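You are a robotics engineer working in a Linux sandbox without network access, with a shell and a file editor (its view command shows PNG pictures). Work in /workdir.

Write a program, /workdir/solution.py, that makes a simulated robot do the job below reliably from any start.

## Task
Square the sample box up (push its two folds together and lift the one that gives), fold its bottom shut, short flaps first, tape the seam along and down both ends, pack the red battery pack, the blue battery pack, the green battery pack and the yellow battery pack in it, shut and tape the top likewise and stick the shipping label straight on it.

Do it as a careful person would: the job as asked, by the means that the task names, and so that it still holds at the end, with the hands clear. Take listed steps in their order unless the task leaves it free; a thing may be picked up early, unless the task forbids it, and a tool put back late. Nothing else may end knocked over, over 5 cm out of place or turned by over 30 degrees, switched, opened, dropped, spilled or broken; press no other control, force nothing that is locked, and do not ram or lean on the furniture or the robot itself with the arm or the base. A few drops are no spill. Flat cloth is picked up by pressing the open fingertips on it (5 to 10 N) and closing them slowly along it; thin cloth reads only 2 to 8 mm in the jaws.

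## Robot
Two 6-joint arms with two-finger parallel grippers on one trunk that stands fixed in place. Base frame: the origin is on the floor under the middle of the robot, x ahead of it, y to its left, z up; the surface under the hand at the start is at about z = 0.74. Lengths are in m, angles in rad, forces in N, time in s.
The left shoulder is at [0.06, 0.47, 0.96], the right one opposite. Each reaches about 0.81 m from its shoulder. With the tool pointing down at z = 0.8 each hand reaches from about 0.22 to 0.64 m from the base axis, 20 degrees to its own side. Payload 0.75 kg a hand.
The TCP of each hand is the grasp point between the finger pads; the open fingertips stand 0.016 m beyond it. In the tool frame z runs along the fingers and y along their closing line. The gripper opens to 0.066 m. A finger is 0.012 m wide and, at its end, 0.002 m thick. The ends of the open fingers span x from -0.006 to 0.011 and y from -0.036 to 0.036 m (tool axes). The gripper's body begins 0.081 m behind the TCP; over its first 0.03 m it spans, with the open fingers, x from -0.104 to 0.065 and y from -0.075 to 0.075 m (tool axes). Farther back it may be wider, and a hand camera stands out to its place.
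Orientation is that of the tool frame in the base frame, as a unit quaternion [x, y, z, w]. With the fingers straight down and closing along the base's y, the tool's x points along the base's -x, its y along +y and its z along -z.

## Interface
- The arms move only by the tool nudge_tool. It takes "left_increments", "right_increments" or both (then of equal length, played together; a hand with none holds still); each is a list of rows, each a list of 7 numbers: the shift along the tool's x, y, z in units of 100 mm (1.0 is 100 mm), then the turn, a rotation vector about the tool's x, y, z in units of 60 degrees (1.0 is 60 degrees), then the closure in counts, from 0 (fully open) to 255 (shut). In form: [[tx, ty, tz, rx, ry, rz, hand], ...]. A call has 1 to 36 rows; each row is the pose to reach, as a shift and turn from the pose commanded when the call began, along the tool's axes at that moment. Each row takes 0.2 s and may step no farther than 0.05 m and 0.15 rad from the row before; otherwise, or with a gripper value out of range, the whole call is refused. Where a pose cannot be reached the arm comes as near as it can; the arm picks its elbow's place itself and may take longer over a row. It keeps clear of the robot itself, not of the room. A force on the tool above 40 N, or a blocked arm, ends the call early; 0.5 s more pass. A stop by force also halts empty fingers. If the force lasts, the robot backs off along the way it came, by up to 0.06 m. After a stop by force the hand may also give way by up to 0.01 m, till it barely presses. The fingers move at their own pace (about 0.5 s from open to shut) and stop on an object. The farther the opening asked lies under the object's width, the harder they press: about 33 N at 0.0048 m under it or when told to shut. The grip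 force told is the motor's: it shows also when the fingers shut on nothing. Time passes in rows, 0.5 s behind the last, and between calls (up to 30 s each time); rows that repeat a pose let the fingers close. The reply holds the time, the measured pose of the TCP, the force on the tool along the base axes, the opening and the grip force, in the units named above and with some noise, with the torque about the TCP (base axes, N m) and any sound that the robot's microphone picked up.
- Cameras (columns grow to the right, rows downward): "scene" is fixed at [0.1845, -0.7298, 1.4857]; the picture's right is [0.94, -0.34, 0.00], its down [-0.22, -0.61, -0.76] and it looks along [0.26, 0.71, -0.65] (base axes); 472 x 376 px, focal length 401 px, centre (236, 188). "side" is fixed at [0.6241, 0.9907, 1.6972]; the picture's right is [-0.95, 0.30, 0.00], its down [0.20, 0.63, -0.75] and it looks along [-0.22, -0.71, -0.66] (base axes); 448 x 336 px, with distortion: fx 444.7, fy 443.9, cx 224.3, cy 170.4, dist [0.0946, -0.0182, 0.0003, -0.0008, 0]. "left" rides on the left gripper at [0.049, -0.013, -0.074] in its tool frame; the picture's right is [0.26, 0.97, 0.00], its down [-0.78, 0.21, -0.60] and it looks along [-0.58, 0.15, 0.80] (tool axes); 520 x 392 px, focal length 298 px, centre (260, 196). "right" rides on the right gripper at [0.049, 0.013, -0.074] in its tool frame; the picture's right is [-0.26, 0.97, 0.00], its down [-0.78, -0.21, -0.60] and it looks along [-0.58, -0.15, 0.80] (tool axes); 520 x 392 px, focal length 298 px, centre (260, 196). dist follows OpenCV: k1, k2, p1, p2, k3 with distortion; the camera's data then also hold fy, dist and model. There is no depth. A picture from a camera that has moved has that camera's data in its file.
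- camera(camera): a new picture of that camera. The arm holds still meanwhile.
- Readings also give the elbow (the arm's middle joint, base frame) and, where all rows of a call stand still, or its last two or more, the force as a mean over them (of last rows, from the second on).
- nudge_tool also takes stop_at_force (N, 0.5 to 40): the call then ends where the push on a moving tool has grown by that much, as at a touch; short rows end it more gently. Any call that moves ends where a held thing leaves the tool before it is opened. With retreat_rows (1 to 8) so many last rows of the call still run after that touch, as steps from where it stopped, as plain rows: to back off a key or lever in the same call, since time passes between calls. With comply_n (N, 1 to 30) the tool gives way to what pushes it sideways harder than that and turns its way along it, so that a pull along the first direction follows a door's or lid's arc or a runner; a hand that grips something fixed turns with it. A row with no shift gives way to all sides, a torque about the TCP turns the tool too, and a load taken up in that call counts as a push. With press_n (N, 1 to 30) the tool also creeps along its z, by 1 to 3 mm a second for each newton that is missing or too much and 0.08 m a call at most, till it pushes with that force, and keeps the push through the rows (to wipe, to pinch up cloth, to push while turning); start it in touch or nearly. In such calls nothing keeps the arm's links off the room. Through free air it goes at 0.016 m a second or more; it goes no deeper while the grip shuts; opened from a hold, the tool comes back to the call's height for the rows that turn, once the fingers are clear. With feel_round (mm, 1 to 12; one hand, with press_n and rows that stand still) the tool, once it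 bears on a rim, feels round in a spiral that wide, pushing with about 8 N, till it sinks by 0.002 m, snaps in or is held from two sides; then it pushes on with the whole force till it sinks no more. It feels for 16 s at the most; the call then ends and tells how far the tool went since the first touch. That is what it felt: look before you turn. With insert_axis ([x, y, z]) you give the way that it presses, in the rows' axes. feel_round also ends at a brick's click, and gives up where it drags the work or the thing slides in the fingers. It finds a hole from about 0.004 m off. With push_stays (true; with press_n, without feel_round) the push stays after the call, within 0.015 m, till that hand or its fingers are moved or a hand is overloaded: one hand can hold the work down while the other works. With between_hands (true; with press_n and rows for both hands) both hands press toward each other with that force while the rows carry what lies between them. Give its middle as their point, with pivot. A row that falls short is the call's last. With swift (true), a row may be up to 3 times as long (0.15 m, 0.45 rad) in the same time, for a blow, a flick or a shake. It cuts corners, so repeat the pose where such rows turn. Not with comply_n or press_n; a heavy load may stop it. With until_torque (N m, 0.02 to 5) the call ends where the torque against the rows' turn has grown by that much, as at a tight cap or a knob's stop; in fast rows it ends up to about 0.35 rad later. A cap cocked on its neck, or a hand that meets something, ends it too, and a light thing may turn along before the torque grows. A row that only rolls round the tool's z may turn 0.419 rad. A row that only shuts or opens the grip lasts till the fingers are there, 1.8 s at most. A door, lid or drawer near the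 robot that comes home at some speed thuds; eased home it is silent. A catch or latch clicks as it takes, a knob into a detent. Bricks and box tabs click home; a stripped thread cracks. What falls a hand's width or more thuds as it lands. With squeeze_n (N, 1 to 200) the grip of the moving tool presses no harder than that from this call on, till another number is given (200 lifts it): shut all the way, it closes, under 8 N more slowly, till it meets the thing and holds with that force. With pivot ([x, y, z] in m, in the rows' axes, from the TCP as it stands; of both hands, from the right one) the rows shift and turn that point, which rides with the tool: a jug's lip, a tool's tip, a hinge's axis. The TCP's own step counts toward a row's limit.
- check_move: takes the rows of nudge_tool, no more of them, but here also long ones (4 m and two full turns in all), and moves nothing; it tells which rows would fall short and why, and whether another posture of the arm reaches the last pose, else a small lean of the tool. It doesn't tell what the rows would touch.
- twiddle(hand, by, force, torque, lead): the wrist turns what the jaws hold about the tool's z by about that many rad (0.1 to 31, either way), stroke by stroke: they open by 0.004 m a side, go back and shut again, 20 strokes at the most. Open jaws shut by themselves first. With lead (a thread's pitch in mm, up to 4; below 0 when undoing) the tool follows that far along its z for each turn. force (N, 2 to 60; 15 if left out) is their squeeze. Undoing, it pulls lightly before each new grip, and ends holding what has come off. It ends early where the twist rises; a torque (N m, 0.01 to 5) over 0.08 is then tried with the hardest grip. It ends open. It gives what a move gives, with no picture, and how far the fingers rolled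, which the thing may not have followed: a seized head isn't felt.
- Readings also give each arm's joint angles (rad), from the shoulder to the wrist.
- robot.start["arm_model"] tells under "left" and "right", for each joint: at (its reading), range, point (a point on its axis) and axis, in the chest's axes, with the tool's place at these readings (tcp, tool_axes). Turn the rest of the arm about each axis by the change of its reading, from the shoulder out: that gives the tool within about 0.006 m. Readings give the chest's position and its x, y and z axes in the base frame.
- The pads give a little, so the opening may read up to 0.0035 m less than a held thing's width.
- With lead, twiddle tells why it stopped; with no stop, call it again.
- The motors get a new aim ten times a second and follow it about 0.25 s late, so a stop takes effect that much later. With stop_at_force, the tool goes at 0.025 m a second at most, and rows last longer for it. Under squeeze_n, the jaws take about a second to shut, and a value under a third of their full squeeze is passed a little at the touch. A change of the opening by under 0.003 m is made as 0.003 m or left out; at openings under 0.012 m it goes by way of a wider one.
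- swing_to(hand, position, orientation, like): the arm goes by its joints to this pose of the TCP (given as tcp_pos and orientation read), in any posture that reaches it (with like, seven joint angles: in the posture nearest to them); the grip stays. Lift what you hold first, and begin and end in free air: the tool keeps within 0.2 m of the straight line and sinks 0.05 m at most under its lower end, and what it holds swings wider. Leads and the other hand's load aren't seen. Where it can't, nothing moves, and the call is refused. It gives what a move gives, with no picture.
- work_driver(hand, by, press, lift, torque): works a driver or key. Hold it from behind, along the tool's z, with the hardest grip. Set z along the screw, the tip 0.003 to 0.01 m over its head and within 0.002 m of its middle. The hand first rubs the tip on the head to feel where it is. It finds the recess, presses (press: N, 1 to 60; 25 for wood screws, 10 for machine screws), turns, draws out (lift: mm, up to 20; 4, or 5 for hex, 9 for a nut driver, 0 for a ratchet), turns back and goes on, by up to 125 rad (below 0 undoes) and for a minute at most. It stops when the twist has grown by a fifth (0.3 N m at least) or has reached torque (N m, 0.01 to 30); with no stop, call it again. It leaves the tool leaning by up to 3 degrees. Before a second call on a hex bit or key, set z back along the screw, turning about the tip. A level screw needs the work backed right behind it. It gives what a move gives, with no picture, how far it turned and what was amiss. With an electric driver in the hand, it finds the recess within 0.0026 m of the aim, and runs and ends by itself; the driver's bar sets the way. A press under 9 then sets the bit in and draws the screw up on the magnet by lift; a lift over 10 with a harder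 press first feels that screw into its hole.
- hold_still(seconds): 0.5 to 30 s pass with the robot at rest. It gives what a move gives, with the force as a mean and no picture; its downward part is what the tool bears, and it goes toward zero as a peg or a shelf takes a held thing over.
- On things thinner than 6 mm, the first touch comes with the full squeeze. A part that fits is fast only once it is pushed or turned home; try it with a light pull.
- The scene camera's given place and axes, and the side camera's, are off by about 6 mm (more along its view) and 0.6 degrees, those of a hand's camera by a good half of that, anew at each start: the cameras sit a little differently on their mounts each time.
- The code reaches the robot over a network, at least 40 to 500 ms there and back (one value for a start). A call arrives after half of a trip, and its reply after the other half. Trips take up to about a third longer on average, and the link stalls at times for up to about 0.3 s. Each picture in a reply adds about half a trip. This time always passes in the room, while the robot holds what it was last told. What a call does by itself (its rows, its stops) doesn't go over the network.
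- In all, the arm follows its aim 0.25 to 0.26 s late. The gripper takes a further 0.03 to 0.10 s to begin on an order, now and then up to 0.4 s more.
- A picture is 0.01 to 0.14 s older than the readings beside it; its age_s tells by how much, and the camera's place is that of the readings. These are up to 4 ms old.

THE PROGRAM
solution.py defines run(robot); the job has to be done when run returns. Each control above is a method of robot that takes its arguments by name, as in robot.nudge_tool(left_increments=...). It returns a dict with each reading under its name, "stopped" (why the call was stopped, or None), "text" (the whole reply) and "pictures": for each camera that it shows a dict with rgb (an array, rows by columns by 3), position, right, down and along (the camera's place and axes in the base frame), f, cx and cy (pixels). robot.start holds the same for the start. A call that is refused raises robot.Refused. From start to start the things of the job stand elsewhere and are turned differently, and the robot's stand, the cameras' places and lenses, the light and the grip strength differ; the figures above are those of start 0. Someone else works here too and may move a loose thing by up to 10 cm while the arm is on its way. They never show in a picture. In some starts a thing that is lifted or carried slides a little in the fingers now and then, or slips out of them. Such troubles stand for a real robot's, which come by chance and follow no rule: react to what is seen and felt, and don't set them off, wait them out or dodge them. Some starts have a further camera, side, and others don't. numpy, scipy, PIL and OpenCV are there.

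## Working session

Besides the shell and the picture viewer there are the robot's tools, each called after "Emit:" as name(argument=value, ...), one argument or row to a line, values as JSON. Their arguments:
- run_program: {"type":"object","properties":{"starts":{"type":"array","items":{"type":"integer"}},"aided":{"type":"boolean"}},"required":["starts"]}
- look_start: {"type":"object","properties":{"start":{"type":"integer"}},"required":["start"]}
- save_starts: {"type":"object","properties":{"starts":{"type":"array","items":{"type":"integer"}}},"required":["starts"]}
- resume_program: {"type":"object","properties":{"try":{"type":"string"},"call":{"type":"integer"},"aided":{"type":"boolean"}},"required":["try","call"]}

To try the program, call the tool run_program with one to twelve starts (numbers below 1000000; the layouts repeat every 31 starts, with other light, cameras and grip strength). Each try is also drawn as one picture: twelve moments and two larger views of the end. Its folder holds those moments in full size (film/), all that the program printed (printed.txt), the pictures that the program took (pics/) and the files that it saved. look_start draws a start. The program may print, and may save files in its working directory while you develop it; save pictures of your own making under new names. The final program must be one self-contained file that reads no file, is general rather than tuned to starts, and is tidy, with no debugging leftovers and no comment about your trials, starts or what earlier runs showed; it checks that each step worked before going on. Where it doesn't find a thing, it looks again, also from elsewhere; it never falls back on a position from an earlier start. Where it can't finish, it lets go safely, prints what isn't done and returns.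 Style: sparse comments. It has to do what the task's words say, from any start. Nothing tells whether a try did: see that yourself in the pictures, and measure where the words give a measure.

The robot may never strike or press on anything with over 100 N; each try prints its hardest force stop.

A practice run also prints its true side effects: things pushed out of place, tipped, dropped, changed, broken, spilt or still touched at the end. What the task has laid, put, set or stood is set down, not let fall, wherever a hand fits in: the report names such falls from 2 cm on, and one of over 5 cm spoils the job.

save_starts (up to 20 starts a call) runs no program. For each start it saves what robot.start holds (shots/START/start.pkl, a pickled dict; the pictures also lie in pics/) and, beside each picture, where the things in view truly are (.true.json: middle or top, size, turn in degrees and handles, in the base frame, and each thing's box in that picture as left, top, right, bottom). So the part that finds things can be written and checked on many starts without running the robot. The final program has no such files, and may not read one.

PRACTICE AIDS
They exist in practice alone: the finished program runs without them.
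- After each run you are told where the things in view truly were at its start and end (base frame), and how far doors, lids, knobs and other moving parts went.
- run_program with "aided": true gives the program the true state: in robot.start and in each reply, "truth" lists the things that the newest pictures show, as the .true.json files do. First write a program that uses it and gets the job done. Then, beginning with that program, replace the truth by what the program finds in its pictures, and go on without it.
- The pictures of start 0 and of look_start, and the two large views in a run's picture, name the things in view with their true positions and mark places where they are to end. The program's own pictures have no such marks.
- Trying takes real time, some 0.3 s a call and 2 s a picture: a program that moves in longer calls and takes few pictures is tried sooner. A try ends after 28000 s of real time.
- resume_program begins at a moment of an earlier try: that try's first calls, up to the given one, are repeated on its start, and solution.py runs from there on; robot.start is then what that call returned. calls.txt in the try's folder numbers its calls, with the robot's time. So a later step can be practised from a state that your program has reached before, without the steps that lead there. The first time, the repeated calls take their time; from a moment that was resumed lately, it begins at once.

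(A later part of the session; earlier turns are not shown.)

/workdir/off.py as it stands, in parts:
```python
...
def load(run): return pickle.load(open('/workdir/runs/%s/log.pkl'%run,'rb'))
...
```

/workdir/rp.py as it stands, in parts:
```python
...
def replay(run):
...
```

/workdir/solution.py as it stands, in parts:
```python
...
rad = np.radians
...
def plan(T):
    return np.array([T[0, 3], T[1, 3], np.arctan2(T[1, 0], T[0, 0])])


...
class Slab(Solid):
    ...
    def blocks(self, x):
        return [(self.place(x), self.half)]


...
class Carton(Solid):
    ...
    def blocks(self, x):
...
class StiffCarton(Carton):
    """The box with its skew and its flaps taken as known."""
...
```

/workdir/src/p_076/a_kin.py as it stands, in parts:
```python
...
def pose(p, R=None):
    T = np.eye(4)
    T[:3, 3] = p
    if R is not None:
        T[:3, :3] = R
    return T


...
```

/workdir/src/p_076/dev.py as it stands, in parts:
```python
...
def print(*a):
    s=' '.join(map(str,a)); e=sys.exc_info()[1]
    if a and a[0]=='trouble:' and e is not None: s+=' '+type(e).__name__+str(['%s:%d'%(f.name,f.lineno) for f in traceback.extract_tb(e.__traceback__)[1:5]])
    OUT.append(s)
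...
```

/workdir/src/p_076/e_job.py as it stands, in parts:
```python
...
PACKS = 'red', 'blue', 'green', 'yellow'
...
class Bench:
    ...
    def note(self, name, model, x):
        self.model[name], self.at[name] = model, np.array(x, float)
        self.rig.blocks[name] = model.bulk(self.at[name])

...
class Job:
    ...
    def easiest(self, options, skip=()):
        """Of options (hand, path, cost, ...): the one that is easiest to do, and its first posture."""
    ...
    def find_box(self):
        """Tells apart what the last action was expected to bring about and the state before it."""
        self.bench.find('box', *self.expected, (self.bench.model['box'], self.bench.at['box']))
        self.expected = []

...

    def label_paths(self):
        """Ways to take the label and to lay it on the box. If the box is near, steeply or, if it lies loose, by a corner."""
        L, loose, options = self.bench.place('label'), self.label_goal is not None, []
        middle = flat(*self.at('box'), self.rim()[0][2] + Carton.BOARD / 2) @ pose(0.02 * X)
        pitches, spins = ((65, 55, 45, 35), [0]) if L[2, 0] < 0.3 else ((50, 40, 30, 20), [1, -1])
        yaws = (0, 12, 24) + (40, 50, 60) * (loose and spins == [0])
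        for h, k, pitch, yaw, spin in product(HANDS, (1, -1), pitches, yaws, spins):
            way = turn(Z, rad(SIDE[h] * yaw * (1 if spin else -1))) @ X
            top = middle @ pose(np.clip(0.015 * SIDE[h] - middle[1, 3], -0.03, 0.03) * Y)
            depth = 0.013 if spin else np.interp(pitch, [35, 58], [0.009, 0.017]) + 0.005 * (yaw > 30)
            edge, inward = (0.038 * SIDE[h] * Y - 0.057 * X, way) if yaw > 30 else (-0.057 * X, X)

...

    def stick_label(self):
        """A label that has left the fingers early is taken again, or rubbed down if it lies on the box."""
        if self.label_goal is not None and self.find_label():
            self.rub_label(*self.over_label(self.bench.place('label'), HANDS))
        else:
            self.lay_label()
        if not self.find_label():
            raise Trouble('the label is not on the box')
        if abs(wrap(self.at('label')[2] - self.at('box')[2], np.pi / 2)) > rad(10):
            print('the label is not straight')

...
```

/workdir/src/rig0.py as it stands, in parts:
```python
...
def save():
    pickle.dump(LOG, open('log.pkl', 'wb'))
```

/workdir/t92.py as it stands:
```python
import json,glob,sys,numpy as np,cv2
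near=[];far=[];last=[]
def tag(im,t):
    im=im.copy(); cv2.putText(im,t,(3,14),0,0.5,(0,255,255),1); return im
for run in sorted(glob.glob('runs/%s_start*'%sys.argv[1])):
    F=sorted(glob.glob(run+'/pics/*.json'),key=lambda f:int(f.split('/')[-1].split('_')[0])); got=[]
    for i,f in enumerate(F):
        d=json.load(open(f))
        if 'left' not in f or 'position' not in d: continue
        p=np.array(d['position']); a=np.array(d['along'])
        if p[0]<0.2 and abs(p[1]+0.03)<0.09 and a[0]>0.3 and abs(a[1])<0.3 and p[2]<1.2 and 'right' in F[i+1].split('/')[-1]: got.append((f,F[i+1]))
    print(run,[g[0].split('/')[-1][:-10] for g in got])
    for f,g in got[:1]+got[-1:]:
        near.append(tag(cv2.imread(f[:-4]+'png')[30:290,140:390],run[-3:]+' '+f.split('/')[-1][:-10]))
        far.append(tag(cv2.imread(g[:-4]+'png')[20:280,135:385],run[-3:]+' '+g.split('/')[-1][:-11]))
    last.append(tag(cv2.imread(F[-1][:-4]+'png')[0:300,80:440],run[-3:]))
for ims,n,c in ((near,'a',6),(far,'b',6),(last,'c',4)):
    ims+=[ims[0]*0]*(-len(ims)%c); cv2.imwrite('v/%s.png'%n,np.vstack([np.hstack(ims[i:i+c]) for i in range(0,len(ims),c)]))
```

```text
truly, at the start (base frame, m): battery pack middle [0.341, 0.128, 0.75], turned 3.0 degrees; sample box inside top [0.439, -0.066, 0.818], turned -86.0 degrees; battery pack middle [0.348, 0.231, 0.75], turned 17.0 degrees; battery pack middle [0.568, 0.156, 0.75], turned -24.0 degrees; battery pack middle [0.485, 0.272, 0.75], turned 26.0 degrees; shipping label middle [0.688, 0.256, 0.815], turned -89.0 degrees; sample box left bottom flap middle [0.396, -0.033, 0.748], turned to 0.0 degrees (shut 90.0, open 0.0); sample box front bottom flap middle [0.395, -0.069, 0.742], turned to 0.0 degrees (shut 90.0, open 0.0); sample box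 left wall middle [0.476, -0.028, 0.748], turned to 2.0 degrees (shut 90.0, open 0.0); sample box back bottom flap middle [0.405, -0.218, 0.751], turned to 0.0 degrees (shut 90.0, open 0.0); sample box back wall middle [0.488, -0.213, 0.751], turned to 178.0 degrees (shut 90.0, open 0.0); sample box left top flap middle [0.556, -0.023, 0.748], turned to 0.0 degrees (shut 90.0, open 0.0); clipboard middle [0.55, 0.425, 0.746], turned -88.0 degrees; sample box front top flap middle [0.562, -0.057, 0.742], turned to 0.0 degrees (shut 90.0, open 0.0); sample box back top flap middle [0.572, -0.207, 0.751], turned to 0.0 degrees (shut 90.0, open 0.0); label feeder middle [0.714, 0.256, 0.777], turned -89.0 degrees
truly, at the end (base frame, m): sample box middle [0.372, -0.099, 0.787], turned -179.0 degrees; battery pack middle [0.367, -0.027, 0.753], turned 90.0 degrees; sample box inside top [0.371, -0.022, 0.748], turned -179.0 degrees; battery pack middle [0.367, -0.023, 0.773], turned 91.0 degrees; battery pack middle [0.368, -0.009, 0.793], turned 91.0 degrees; battery pack middle [0.367, -0.021, 0.813], turned 91.0 degrees; shipping label middle [0.386, 0.01, 0.835], turned -89.0 degrees; spare tape roll middle [0.41, -0.585, 0.764], turned 90.0 degrees; sample box front top flap middle [0.372, -0.061, 0.833], turned to 90.1 degrees (shut 90.0, open 0.0); red tape gun middle [0.551, -0.413, 0.769], turned 7.0 degrees; clipboard middle [0.55, 0.425, 0.746], turned -88.0 degrees
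truly, parts that move: sample box left bottom flap turns from 90 (shut) to 0 (open) degrees: 0 at the start, 0 to 152.8 on the way, 89.7 at the end; sample box front bottom flap turns from 90 (shut) to 0 (open) degrees: 0 at the start, -1.7 to 90.3 on the way, 90 at the end; sample box left wall turns from 90 (shut) to 0 (open) degrees: 2 at the start, 2 to 134.8 on the way, 87.5 at the end; sample box back bottom flap turns from 90 (shut) to 0 (open) degrees: 0 at the start, 0 to 90.3 on the way, 90 at the end; sample box back wall turns from 90 (shut) to 0 (open) degrees: 178 at the start, 45.2 to 178 on the way, 92.5 at the end; sample box left top flap turns from 90 (shut) to 0 (open) degrees: 0 at the start, 0 to 149.5 on the way, 89.9 at the end; sample box front top flap turns from 90 (shut) to 0 (open) degrees: 0 at the start, -85.6 to 90.3 on the way, 90.1 at the end; sample box back top flap turns from 90 (shut) to 0 (open) degrees: 0 at the start, -80.9 to 90.3 on the way, 90.3 at the end
trouble: stopped in row 8 (left hand): the held thing left the tool; the commanded pose is now the measured one
done

start 341: the program ran to its end; ended at 1969 s after 849 calls; force stops 0; side effects: none; picture: runs/078_start341/film.png
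truly, at the start (base frame, m): sample box middle [0.406, -0.097, 0.742], turned -71.0 degrees; battery pack middle [0.334, 0.134, 0.75], turned 167.0 degrees; sample box inside top [0.368, -0.11, 0.818], turned -71.0 degrees; battery pack middle [0.301, 0.311, 0.75], turned -67.0 degrees; battery pack middle [0.473, 0.112, 0.75], turned 18.0 degrees; battery pack middle [0.46, 0.237, 0.75], turned 10.0 degrees; shipping label middle [0.607, 0.198, 0.815], turned -85.0 degrees; sample box left bottom flap middle [0.319, -0.09, 0.748], turned to 0.0 degrees (shut 90.0, open 0.0); sample box front bottom flap middle [0.327, -0.124, 0.742], turned to 0.0 degrees (shut 90.0, open 0.0); sample box left wall middle [0.395, -0.064, 0.748], turned to 2.0 degrees (shut 90.0, open 0.0); sample box left top flap middle [0.47, -0.038, 0.748], turned to 0.0 degrees (shut 90.0, open 0.0); clipboard middle [0.5, 0.375, 0.746], turned -88.0 degrees; sample box front top flap middle [0.485, -0.07, 0.742], turned to 0.0 degrees (shut 90.0, open 0.0); sample box back bottom flap middle [0.375, -0.266, 0.751], turned to 0.0 degrees (shut 90.0, open 0.0); sample box back wall middle [0.454, -0.239, 0.751], turned to 178.0 degrees (shut 90.0, open 0.0); label feeder middle [0.633, 0.2, 0.777], turned -85.0 degrees
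truly, at the end (base frame, m): sample box middle [0.369, -0.097, 0.787], turned 180.0 degrees; battery pack middle [0.367, -0.022, 0.753], turned -90.0 degrees; sample box inside top [0.37, -0.02, 0.748], turned 180.0 degrees; battery pack middle [0.367, -0.023, 0.773], turned -90.0 degrees; battery pack middle [0.367, -0.023, 0.793], turned 89.0 degrees; battery pack middle [0.367, -0.022, 0.813], turned 90.0 degrees; shipping label middle [0.388, 0.012, 0.835], turned -90.0 degrees; red tape gun middle [0.459, -0.445, 0.769], turned 9.0 degrees; clipboard middle [0.5, 0.375, 0.746], turned -88.0 degrees; sample box front top flap middle [0.369, -0.058, 0.833], turned to 90.2 degrees (shut 90.0, open 0.0); spare tape roll middle [0.36, -0.635, 0.764], turned 90.0 degrees
truly, parts that move: sample box left bottom flap turns from 90 (shut) to 0 (open) degrees: 0 at the start, 0 to 148.1 on the way, 89.7 at the end; sample box front bottom flap turns from 90 (shut) to 0 (open) degrees: 0 at the start, 0 to 90.3 on the way, 90 at the end; sample box left wall turns from 90 (shut) to 0 (open) degrees: 2 at the start, 2 to 135 on the way, 87.5 at the end; sample box left top flap turns from 90 (shut) to 0 (open) degrees: 0 at the start, 0 to 153.9 on the way, 92.6 at the end; sample box front top flap turns from 90 (shut) to 0 (open) degrees: 0 at the start, -81 to 90.4 on the way, 90.2 at the end; sample box back bottom flap turns from 90 (shut) to 0 (open) degrees: 0 at the start, 0 to 90.3 on the way, 90 at the end; sample box back wall turns from 90 (shut) to 0 (open) degrees: 178 at the start, 45 to 178 on the way, 92.5 at the end; sample box back top flap turns from 90 (shut) to 0 (open) degrees: 0 at the start, -81.1 to 90.4 on the way, 90.4 at the end
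done
```

```bash
cd /workdir && python t92.py 078 && python - <<'E'
from PIL import Image, ImageDraw
import glob
fs=sorted(glob.glob('runs/078_start336/pics/*.png'),key=lambda f:int(f.split('/')[-1].split('_')[0]))[-16:]
W=Image.new('RGB',(4*400,4*301))
for i,f in enumerate(fs):
    im=Image.open(f).resize((400,301)); ImageDraw.Draw(im).text((2,2),f.split('/')[-1][:-4],fill=(0,255,0)); W.paste(im,((i%4)*400,(i//4)*301))
W.save('v/w336.png')
E
```

```text
runs/078_start320 ['812', '1172', '1263']
runs/078_start324 ['507', '842', '933']
runs/078_start332 ['502', '947', '1046']
runs/078_start333 ['660', '1015', '1102']
runs/078_start334 ['458', '801', '862', '946']
runs/078_start335 ['463', '811', '903']
runs/078_start336 ['517', '946', '990']
runs/078_start337 ['481', '930', '1021']
runs/078_start338 ['485', '862', '952']
runs/078_start339 ['499', '589', '927', '1015']
runs/078_start340 ['431', '762', '853']
runs/078_start341 ['418', '764', '848']
```

View /workdir/v/a.png

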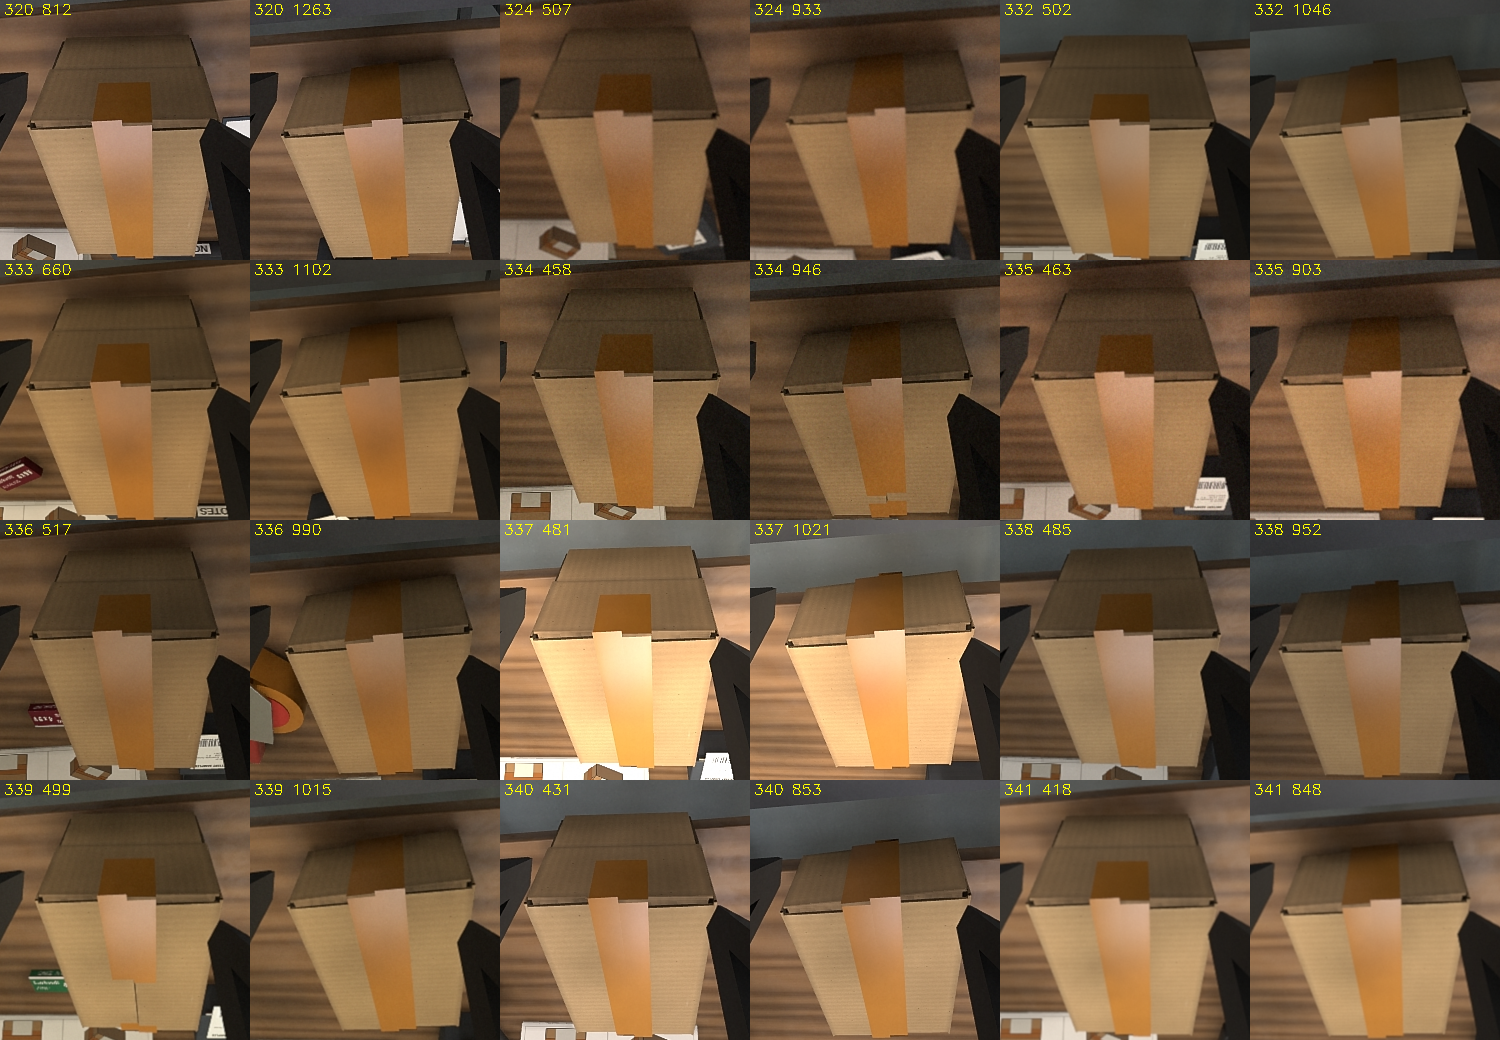

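View /workdir/v/b.png

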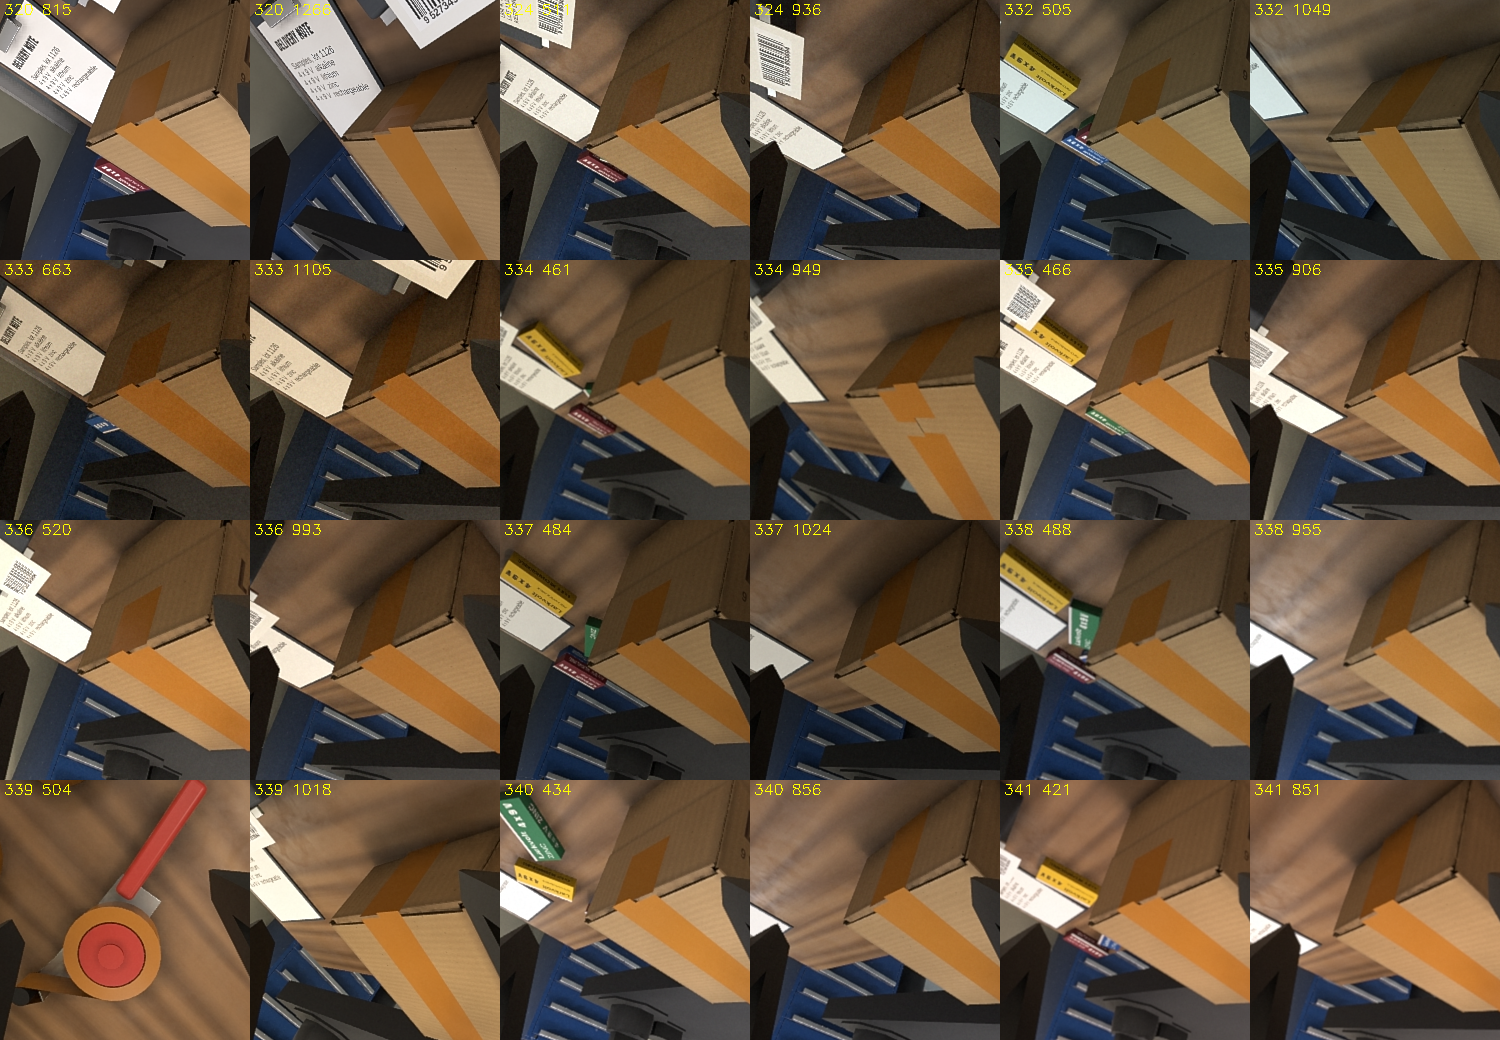

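View /workdir/v/c.png

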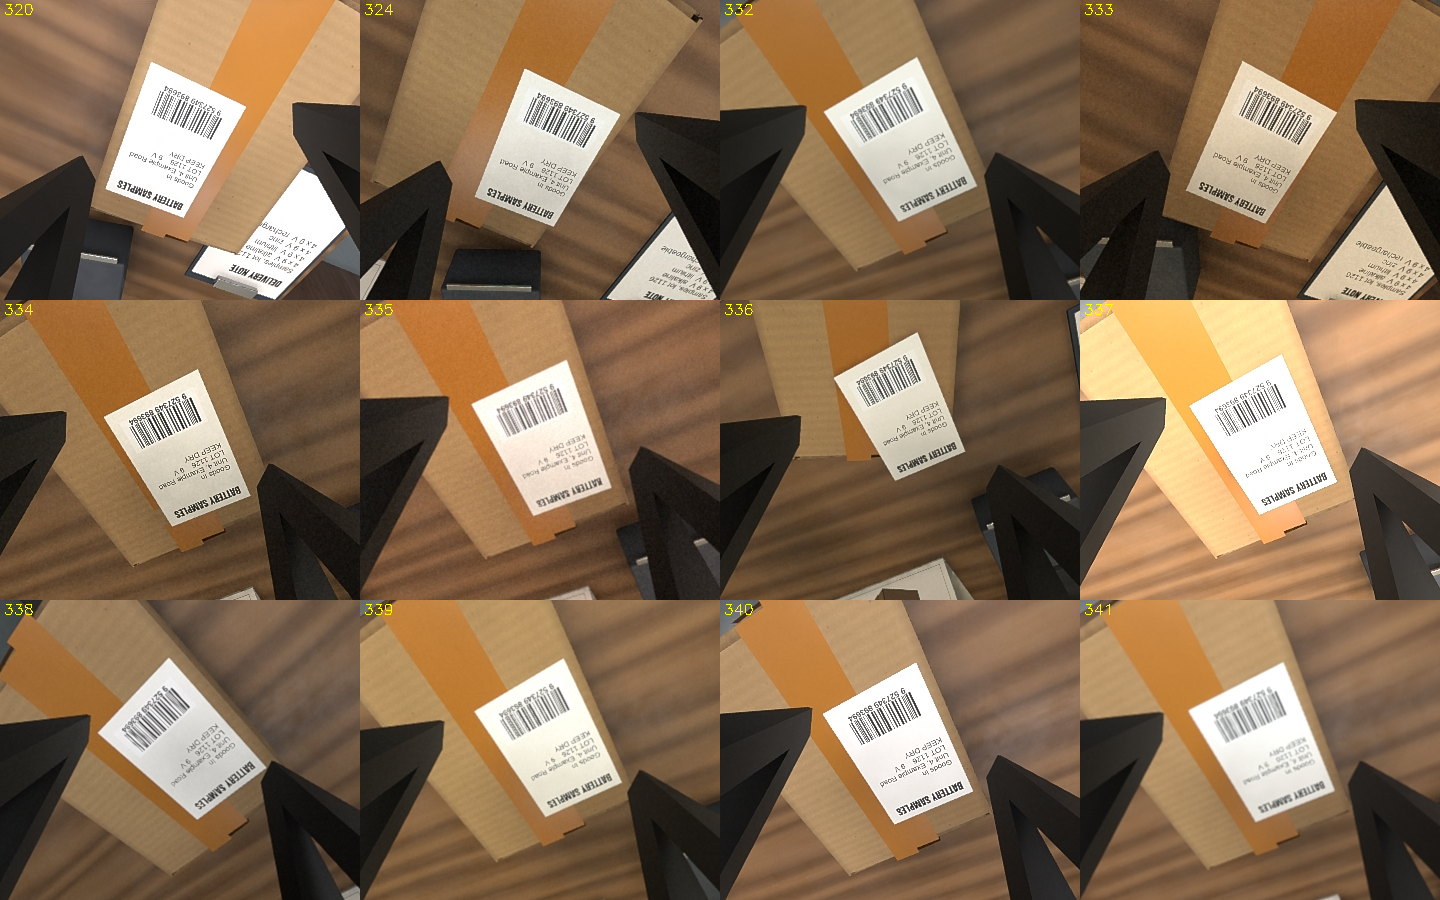

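View /workdir/v/w336.png

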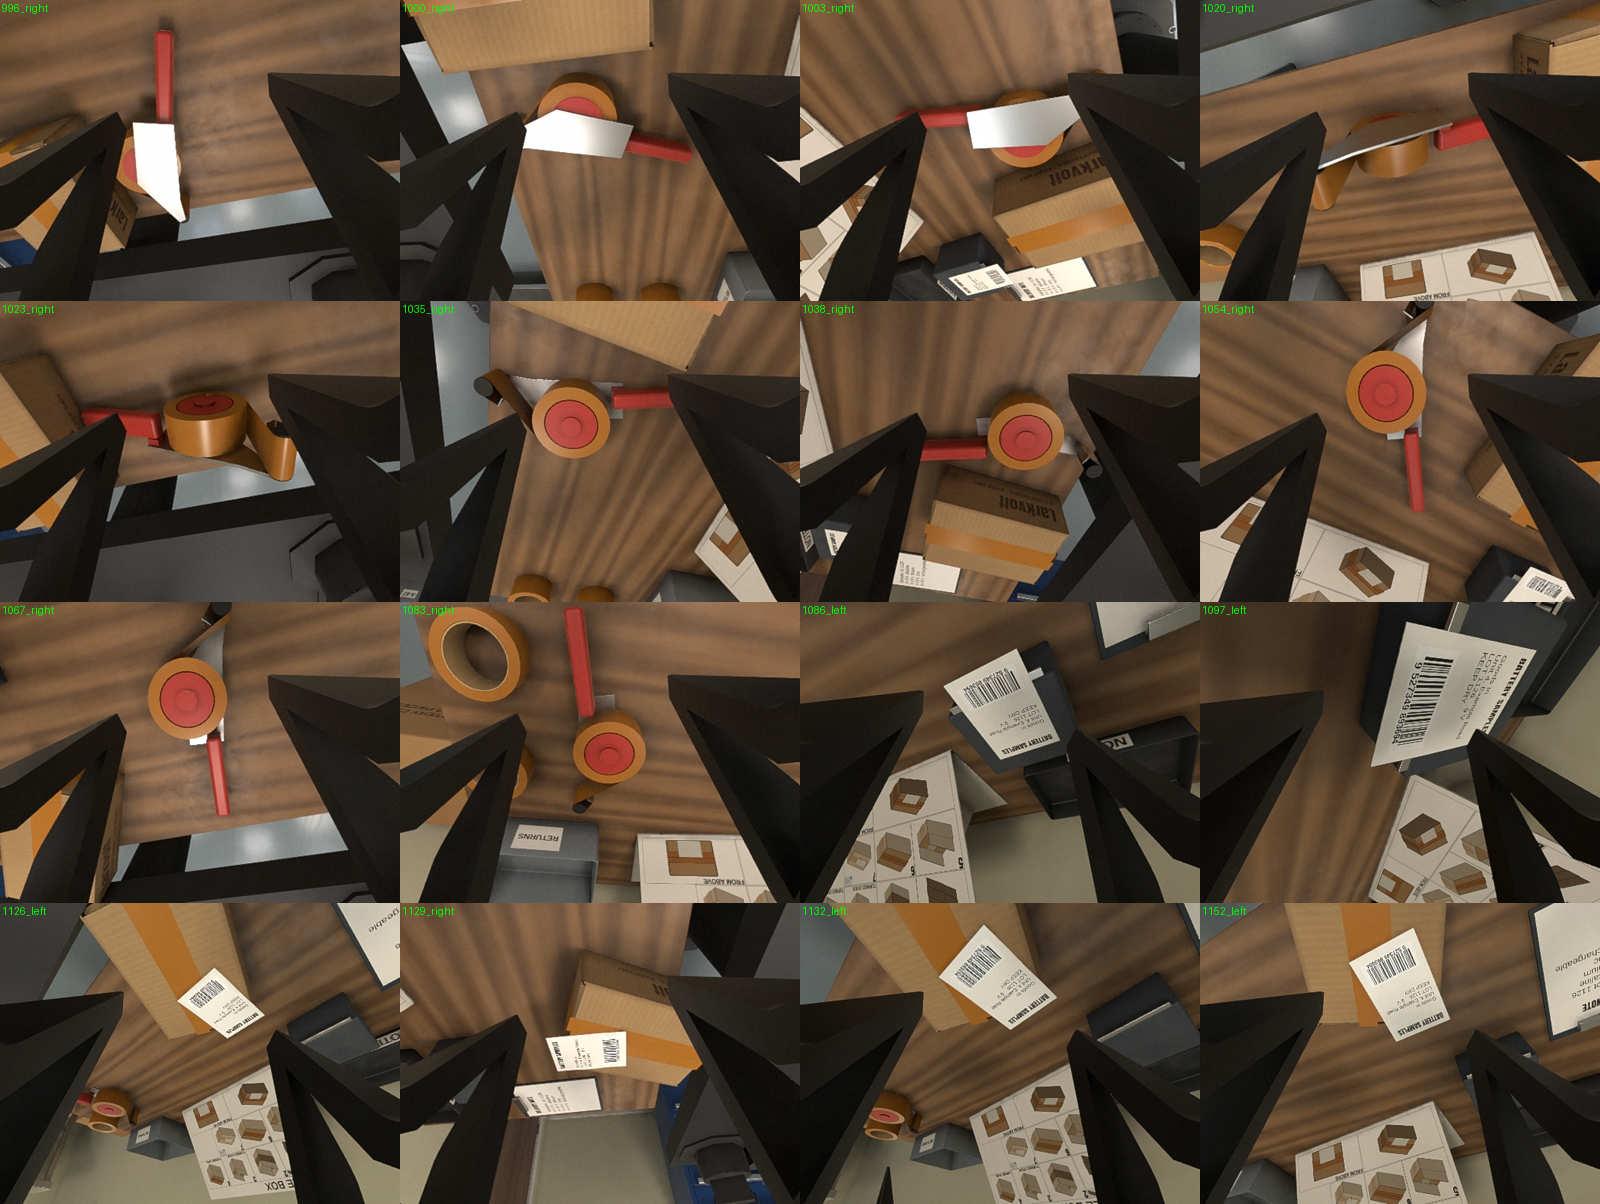

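```bash
cd /workdir && python - <<'E'
f='p/e_job.py'; s=open(f).read()
a='''rubbed down if it lies on the box."""
'''
assert s.count(a)==1
open(f,'w').write(s.replace(a,a+'''        if not self.setbacks:
            self.find_box()
'''))
E
./mkf.sh; diff runs/078_start341/solution.py solution.py
for d in runs/078_start*; do echo $d $(stat -c %y $d/solution.py $d/calls.txt $d/film.png | cut -c12-19); done
cat > t98.py <<'E'
import sys; sys.argv=['x']
exec(open('rp.py').read())
job=replay('075_start330')
for n in PACKS: job.rig.blocks[n]=[]
for x in ([0.308,0.006,rad(-23)],[0.37,-0.02,0]):
    job.bench.note('box',StiffCarton('upright',90),np.r_[x,0,0,[np.pi/2]*4])
    o,q=job.easiest(job.label_paths(),['label','feeder']); print(x,o and (o[0],plan(o[3]).round(3)))
E
timeout 25 python t98.py
python - <<'E'
from PIL import Image
import glob
fs=['runs/078_start339/pics/589_left.png']+glob.glob('runs/078_start339/pics/59[0-3]_right.png')[:1]+['runs/078_start334/pics/946_left.png','runs/078_start334/pics/949_right.png']
W=Image.new('RGB',(1040,784))
for i,f in enumerate(fs): W.paste(Image.open(f),((i%2)*520,(i//2)*392))
W.save('v/w339.png')
E
```

```text
2295a2296,2297
>         if not self.setbacks:
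>             self.find_box()
runs/078_start320 04:19:07 00:00:00 00:00:00
runs/078_start324 04:19:08 00:00:00 00:00:00
runs/078_start332 04:19:09 00:00:00 00:00:00
runs/078_start333 04:19:09 00:00:00 00:00:00
runs/078_start334 04:19:28 00:00:00 00:00:00
runs/078_start335 04:19:54 00:00:00 00:00:00
runs/078_start336 04:19:29 00:00:00 00:00:00
runs/078_start337 04:19:28 00:00:00 00:00:00
runs/078_start338 04:19:52 00:00:00 00:00:00
runs/078_start339 04:19:49 00:00:00 00:00:00
runs/078_start340 04:19:51 00:00:00 00:00:00
runs/078_start341 04:19:26 00:00:00 00:00:00
[0.308, 0.006, np.float64(-0.4014257279586958)] None
[0.37, -0.02, 0] ('left', array([0.39, 0.01, 0.  ]))
```

View /workdir/v/w339.png

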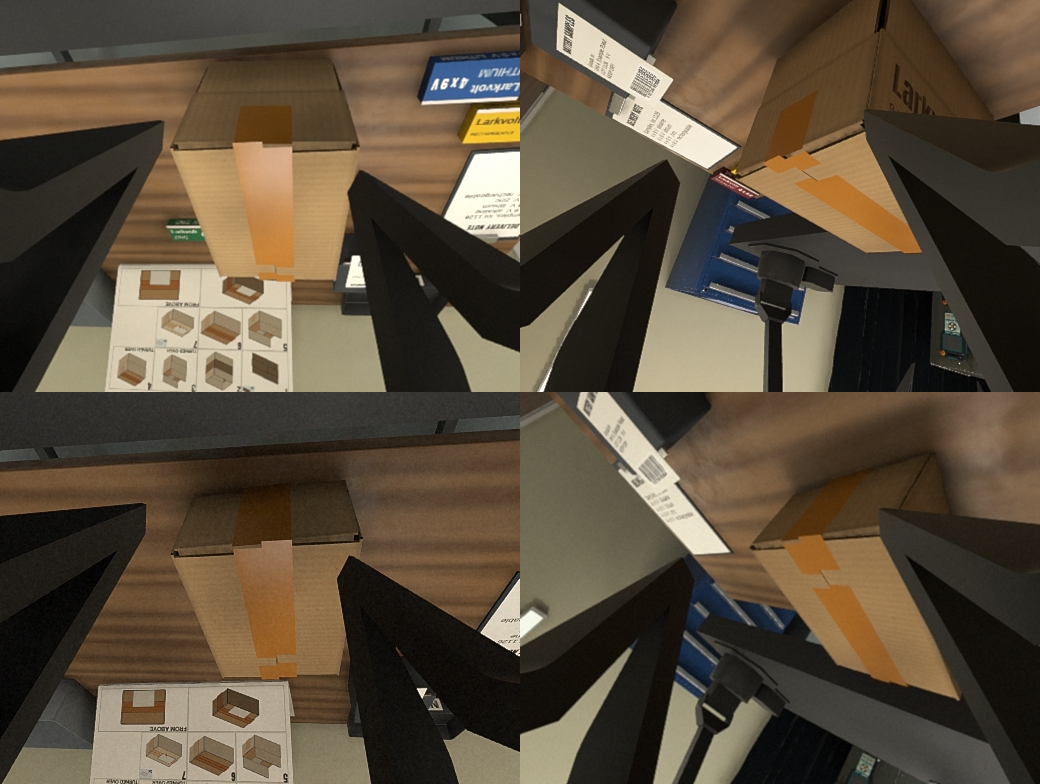

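```bash
cd /workdir; for n in $(ls runs | cut -c1-3 | sort -u | tail -32); do d=$(ls -d runs/${n}_* | head -1); echo $n starts=$(ls -d runs/${n}_* | wc -l) calls=$(cat runs/${n}_*/calls.txt 2>/dev/null | wc -l) maxcalls=$(for e in runs/${n}_*; do wc -l < $e/calls.txt; done 2>/dev/null | sort -n | tail -1) begin=$(stat -c %y $d/solution.py | cut -c9-19) end=$(stat -c %z runs/${n}_*/film.png 2>/dev/null | sort | tail -1 | cut -c9-19); done; stat -c '%n %z' runs/078_*/film.png | cut -c1-50; grep -n "def slide_box" -A26 p/e_job.py
```

```text
042 starts=1 calls=622 maxcalls=622 begin=24 09:16:32 end=24 09:19:01
043 starts=4 calls=196 maxcalls=49 begin=24 09:32:19 end=24 09:34:08
044 starts=3 calls=1732 maxcalls=702 begin=24 10:37:05 end=24 11:00:46
045 starts=4 calls=744 maxcalls=251 begin=24 11:11:07 end=24 11:19:16
046 starts=3 calls=760 maxcalls=265 begin=24 11:22:31 end=24 11:31:59
047 starts=1 calls=189 maxcalls=189 begin=24 11:35:07 end=24 11:39:38
048 starts=1 calls=223 maxcalls=223 begin=24 11:39:59 end=24 11:45:03
049 starts=1 calls=363 maxcalls=363 begin=24 11:46:16 end=24 11:54:04
050 starts=4 calls=2294 maxcalls=706 begin=24 11:54:51 end=24 12:20:39
051 starts=10 calls=4826 maxcalls=671 begin=24 12:38:15 end=24 13:12:32
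052 starts=12 calls=6422 maxcalls=1063 begin=24 13:40:21 end=24 14:44:27
053 starts=10 calls=8517 maxcalls=1113 begin=24 15:17:47 end=24 15:55:26
054 starts=10 calls=8562 maxcalls=1310 begin=24 16:22:27 end=24 17:21:23
055 starts=1 calls=538 maxcalls=538 begin=24 17:34:35 end=24 17:45:37
056 starts=1 calls=439 maxcalls=439 begin=24 17:51:36 end=24 17:56:40
057 starts=1 calls=424 maxcalls=424 begin=24 17:57:50 end=24 18:00:57
058 starts=1 calls=361 maxcalls=361 begin=24 18:06:42 end=24 18:08:20
059 starts=1 calls=357 maxcalls=357 begin=24 18:18:01 end=24 18:20:20
060 starts=1 calls=506 maxcalls=506 begin=24 18:20:44 end=24 18:32:13
061 starts=10 calls=9165 maxcalls=1362 begin=24 18:43:49 end=24 19:59:22
063 starts=1 calls=484 maxcalls=484 begin=24 20:22:43 end=24 20:35:24
064 starts=1 calls=0 maxcalls= begin=24 20:36:03 end=
065 starts=1 calls=979 maxcalls=979 begin=24 21:19:22 end=24 21:57:08
066 starts=1 calls=1316 maxcalls=1316 begin=24 21:59:16 end=24 22:58:32
067 starts=1 calls=1387 maxcalls=1387 begin=24 23:00:57 end=24 23:11:40
068 starts=10 calls=9450 maxcalls=1098 begin=24 23:13:38 end=25 00:11:41
069 starts=9 calls=977 maxcalls=138 begin=25 00:17:55 end=25 00:24:51
070 starts=10 calls=7971 maxcalls=999 begin=25 00:35:13 end=25 01:21:47
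071 starts=8 calls=3689 maxcalls=526 begin=25 01:43:45 end=25 02:02:06
072 starts=12 calls=10949 maxcalls=1408 begin=25 02:05:38 end=25 02:57:26
075 starts=12 calls=11811 maxcalls=1332 begin=25 03:17:23 end=25 04:03:35
078 starts=12 calls=12154 maxcalls=1278 begin=25 04:19:07 end=25 05:06:51
runs/078_start320/film.png 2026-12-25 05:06:29.407
runs/078_start324/film.png 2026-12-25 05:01:17.083
runs/078_start332/film.png 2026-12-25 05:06:51.515
runs/078_start333/film.png 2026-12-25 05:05:21.863
runs/078_start334/film.png 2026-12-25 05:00:49.531
runs/078_start335/film.png 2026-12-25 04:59:05.679
runs/078_start336/film.png 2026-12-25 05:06:25.075
runs/078_start337/film.png 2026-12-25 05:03:13.871
runs/078_start338/film.png 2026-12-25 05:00:36.431
runs/078_start339/film.png 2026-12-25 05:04:44.215
runs/078_start340/film.png 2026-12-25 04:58:12.223
runs/078_start341/film.png 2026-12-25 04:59:51.039
738:    def slide_box(self, station):
739-        """Slides and turns the standing box by one long flap."""
740-        self.berth = station
741-        for _ in range(4):
742-            top, a, b = self.rim()
743-            here, model, x = self.at('box'), self.bench.model['box'], self.bench.at['box']
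744-            goal = np.r_[station[:2], here[2] + wrap(station[2] - here[2] - 0.7, np.pi) + 0.7]
745-            if (np.abs(here - goal) < [0.008, 0.012, 0.06]).all():
746-                return
747-            holds = []
748-            for (side, angle), k in product(zip((b, -b), self.flaps()), (1, -1)):
749-                T = tip(top + side * 0.0768 - lean(side, angle) * 0.05, lean(side, angle * 0.8), k * side)
750-                holds.append((T, 3 * rad(abs(angle))))
751-            self.expected = [(model, np.r_[station, x[3:] if abs(goal[2] - station[2]) < 1 else x[[3, 4, 6, 5, 8, 7]]]),
752-                             (model, np.r_[(here + goal) / 2, x[3:]])]
753-            way = np.linspace(here, goal, 5)[1:]
754-            if abs(goal[2] - here[2]) > 0.3:
755-                way[:3, 0] -= np.clip(0.165 - self.label_room(way * [1, 1, 0] + Z * TABLE).min(), 0, 0.03)
756-            if self.slide('box', holds, way, 110 if self.flaps()[:2].max() < 25 else 160) is None:
757-                break
758-            self.find_box()
759-        raise Trouble('the box does not come to its place')
760-
761-    def fold_short_flaps(self):
762-        for attempt in range(4):
763-            if self.flaps()[2:].min() > 87 - attempt:
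764-                return
```

```bash
cd /workdir && cat dry.py | tail -25; cat > t99.py <<'E'
import json,glob,numpy as np,cv2
fs=sorted(glob.glob('runs/078_start336/pics/*.json'),key=lambda f:int(f.split('/')[-1].split('_')[0]))[-20:]
def top(x,y,a):
    R=np.array([[np.cos(a),-np.sin(a)],[np.sin(a),np.cos(a)]]); c=np.array([[1,1],[1,-1],[-1,-1],[-1,1]])*[0.113,0.078]@R.T+[x,y]
    return np.c_[c,[0.834]*4]
T=[]
for f in fs:
    d=json.load(open(f)); n=f.split('/')[-1][:-5]
    if n.split('_')[0] not in ('990','993','996','1000','1003','1020','1023','1035','1038','1054','1067','1129'): continue
    im=cv2.imread(f[:-4]+'png'); R=np.array([d['right'],d['down'],d['along']])
    for P,c in ((top(0.368,-0.015,0),(0,255,0)),(top(0.307,0.006,np.radians(-23)),(255,0,255))):
        for i in range(4):
            p=(np.linspace(P[i],P[(i+1)%4],60)-d['position'])@R.T; p=p[p[:,2]>0.03]
            for u in p[:,:2]/p[:,2:]*d['f']+[d['cx'],d['cy']]: cv2.circle(im,(int(u[0]),int(u[1])),1,c,-1)
    cv2.putText(im,n,(3,16),0,0.6,(0,255,255),1); T.append(cv2.resize(im,(400,301)))
T+=[T[0]*0]*(-len(T)%4); cv2.imwrite('v/w336b.png',np.vstack([np.hstack(T[i:i+4]) for i in range(0,len(T),4)]))
E
python t99.py
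cat > t98.py <<'E'
import sys; sys.argv=['x']
exec(open('rp.py').read())
import inspect,textwrap
src=open('p/e_job.py').read(); i=src.index('    def label_paths'); j=src.index('    def stick_label'); body=textwrap.dedent(src[i:j])
for run in ('075_start330','075_start327'):
  job=replay(run)
  for n in PACKS: job.rig.blocks[n]=[]
  for off in (0.02,0.045):
    ns=dict(globals()); exec(body.replace('pose(0.02 * X)','pose(%s * X)'%off),ns); r=[]
    for x in ([0.308,0.006,rad(-23)],[0.33,0.0,rad(-10)],[0.33,0.02,rad(15)],[0.42,-0.05,rad(20)]):
        job.bench.note('box',StiffCarton('upright',90),np.r_[x,0,0,[np.pi/2]*4])
        o,q=job.easiest(ns['label_paths'](job),['label','feeder']); r.append(o and o[0])
    print(run,off,r,flush=True)
E
timeout 70 python t98.py
```

```text
        bare=(G[...,0]>cb[0]-0.28)&(G[...,1]<cb[1]+0.1)&(outside((flat(cb[0],cb[1],0),(0.115,0.08,1)),G)>0)&(G[...,0]<0.66)
        self.bare=cv2.distanceTransform(bare.astype(np.uint8),cv2.DIST_L2,5)*0.005
    self.rig.floor=0.79
    for h in HANDS: self.rig.park(h)
class U(pickle.Unpickler):
    def persistent_load(self,name): return globals()[name]
Bench.survey=survey
_tb=Job.tip_box
def tb(s,m,st,*a):
    _tb(s,m,st,*a); d=s.at("box")[1]-st[1]
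    if abs(d)>0.01: print("   tip",m.stance,int(m.other_end>0),"dy %.2f"%d)
Job.tip_box=tb
for S in map(int,sys.argv[1:]):
    faulthandler.dump_traceback_later(150,exit=True); job=Job(Bot()); t0=time.time(); print('#### layout',S)
    for k,(text,action,*args) in enumerate(job.steps()):
        NOTE=[]; t1=time.time()
        try: action(*args); err=None
        except Exception as e: err=traceback.format_exc(limit=-3) if not isinstance(e,Trouble) else str(e)+' '+str([(f.name,f.lineno) for f in traceback.extract_tb(e.__traceback__)[1:4]])
        N={}
        for w,h,s in NOTE: N.setdefault((w[0],h,s.split()[0]),s)
        if N or err or time.time()-t1>25: print(k,text,'%.0fs'%(time.time()-t1),[(a[0],a[1][0],b) for a,b in N.items()],err or '')
        if k==3: print('  packs',[(n[0],*job.at(n)[:2].round(2).tolist(),round(np.degrees(job.at(n)[2])),int(job.bench.model[n].height/0.02)) for n in PACKS])
        if err: break
    print('  %.0f s cpu, %.0f s robot, box'%(time.time()-t0,job.rig.rows*0.2),job.at('box').round(3))
if os.environ.get('X'): exec(os.environ['X'])
075_start330 0.02 [None, None, None, 'left']
075_start330 0.045 [None, None, None, None]
075_start327 0.02 [None, None, None, 'left']
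075_start327 0.045 [None, None, None, None]
```

View /workdir/v/w336b.png

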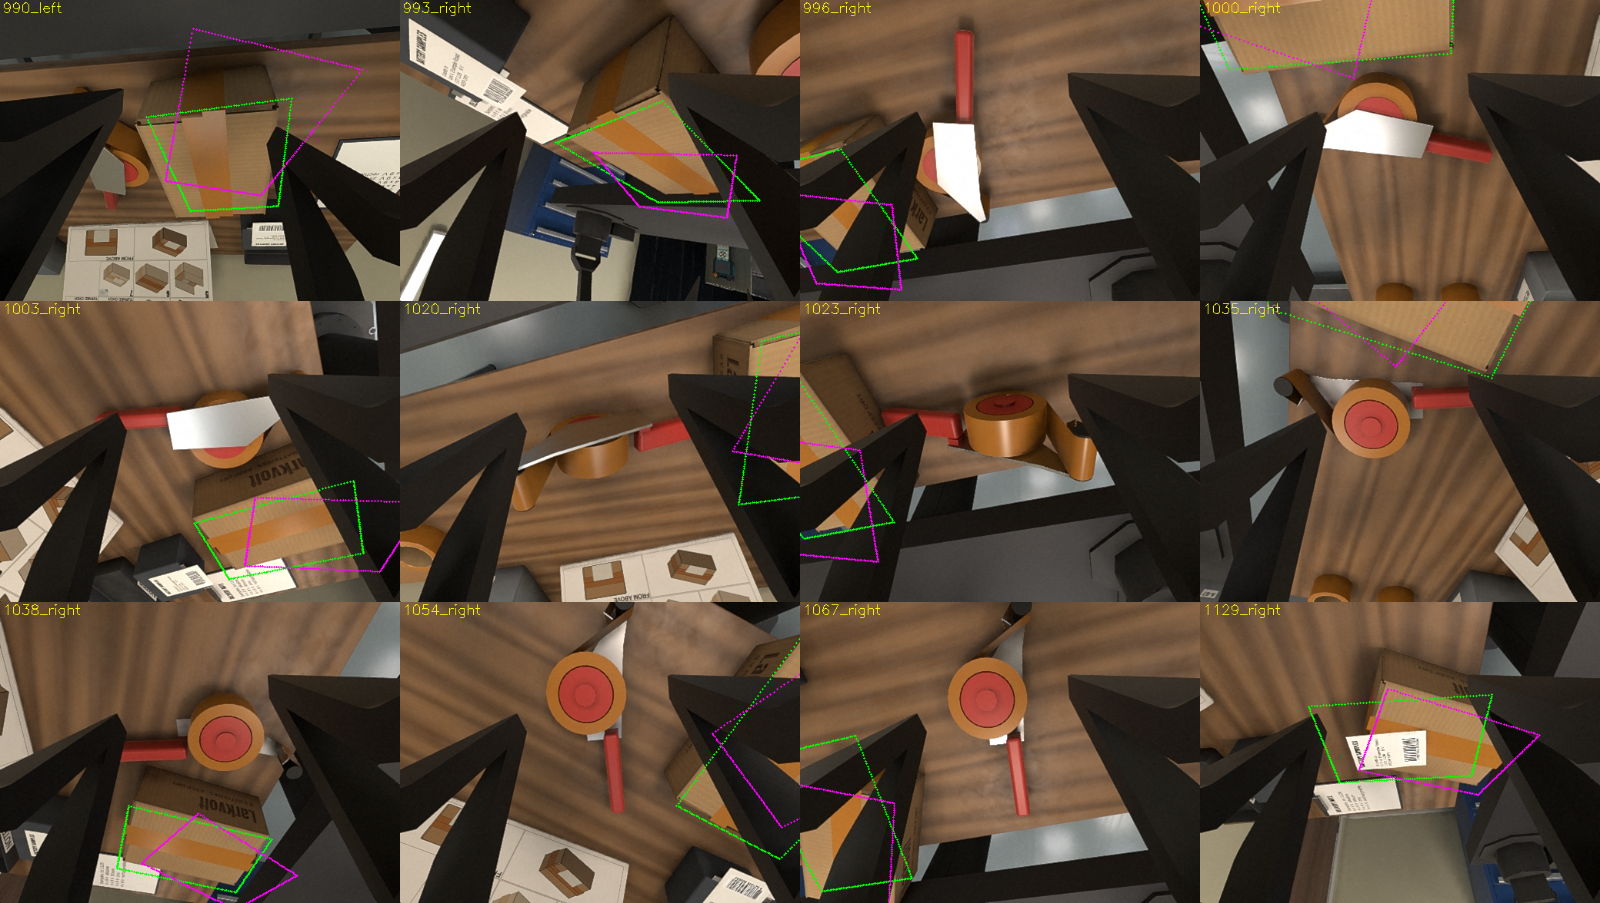

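```bash
cd /workdir && cp src/p_076/e_job.py p/e_job.py && ./mkf.sh && cmp solution.py runs/078_start341/solution.py && echo "identical to the tested file"
```

```text
identical to the tested file
```

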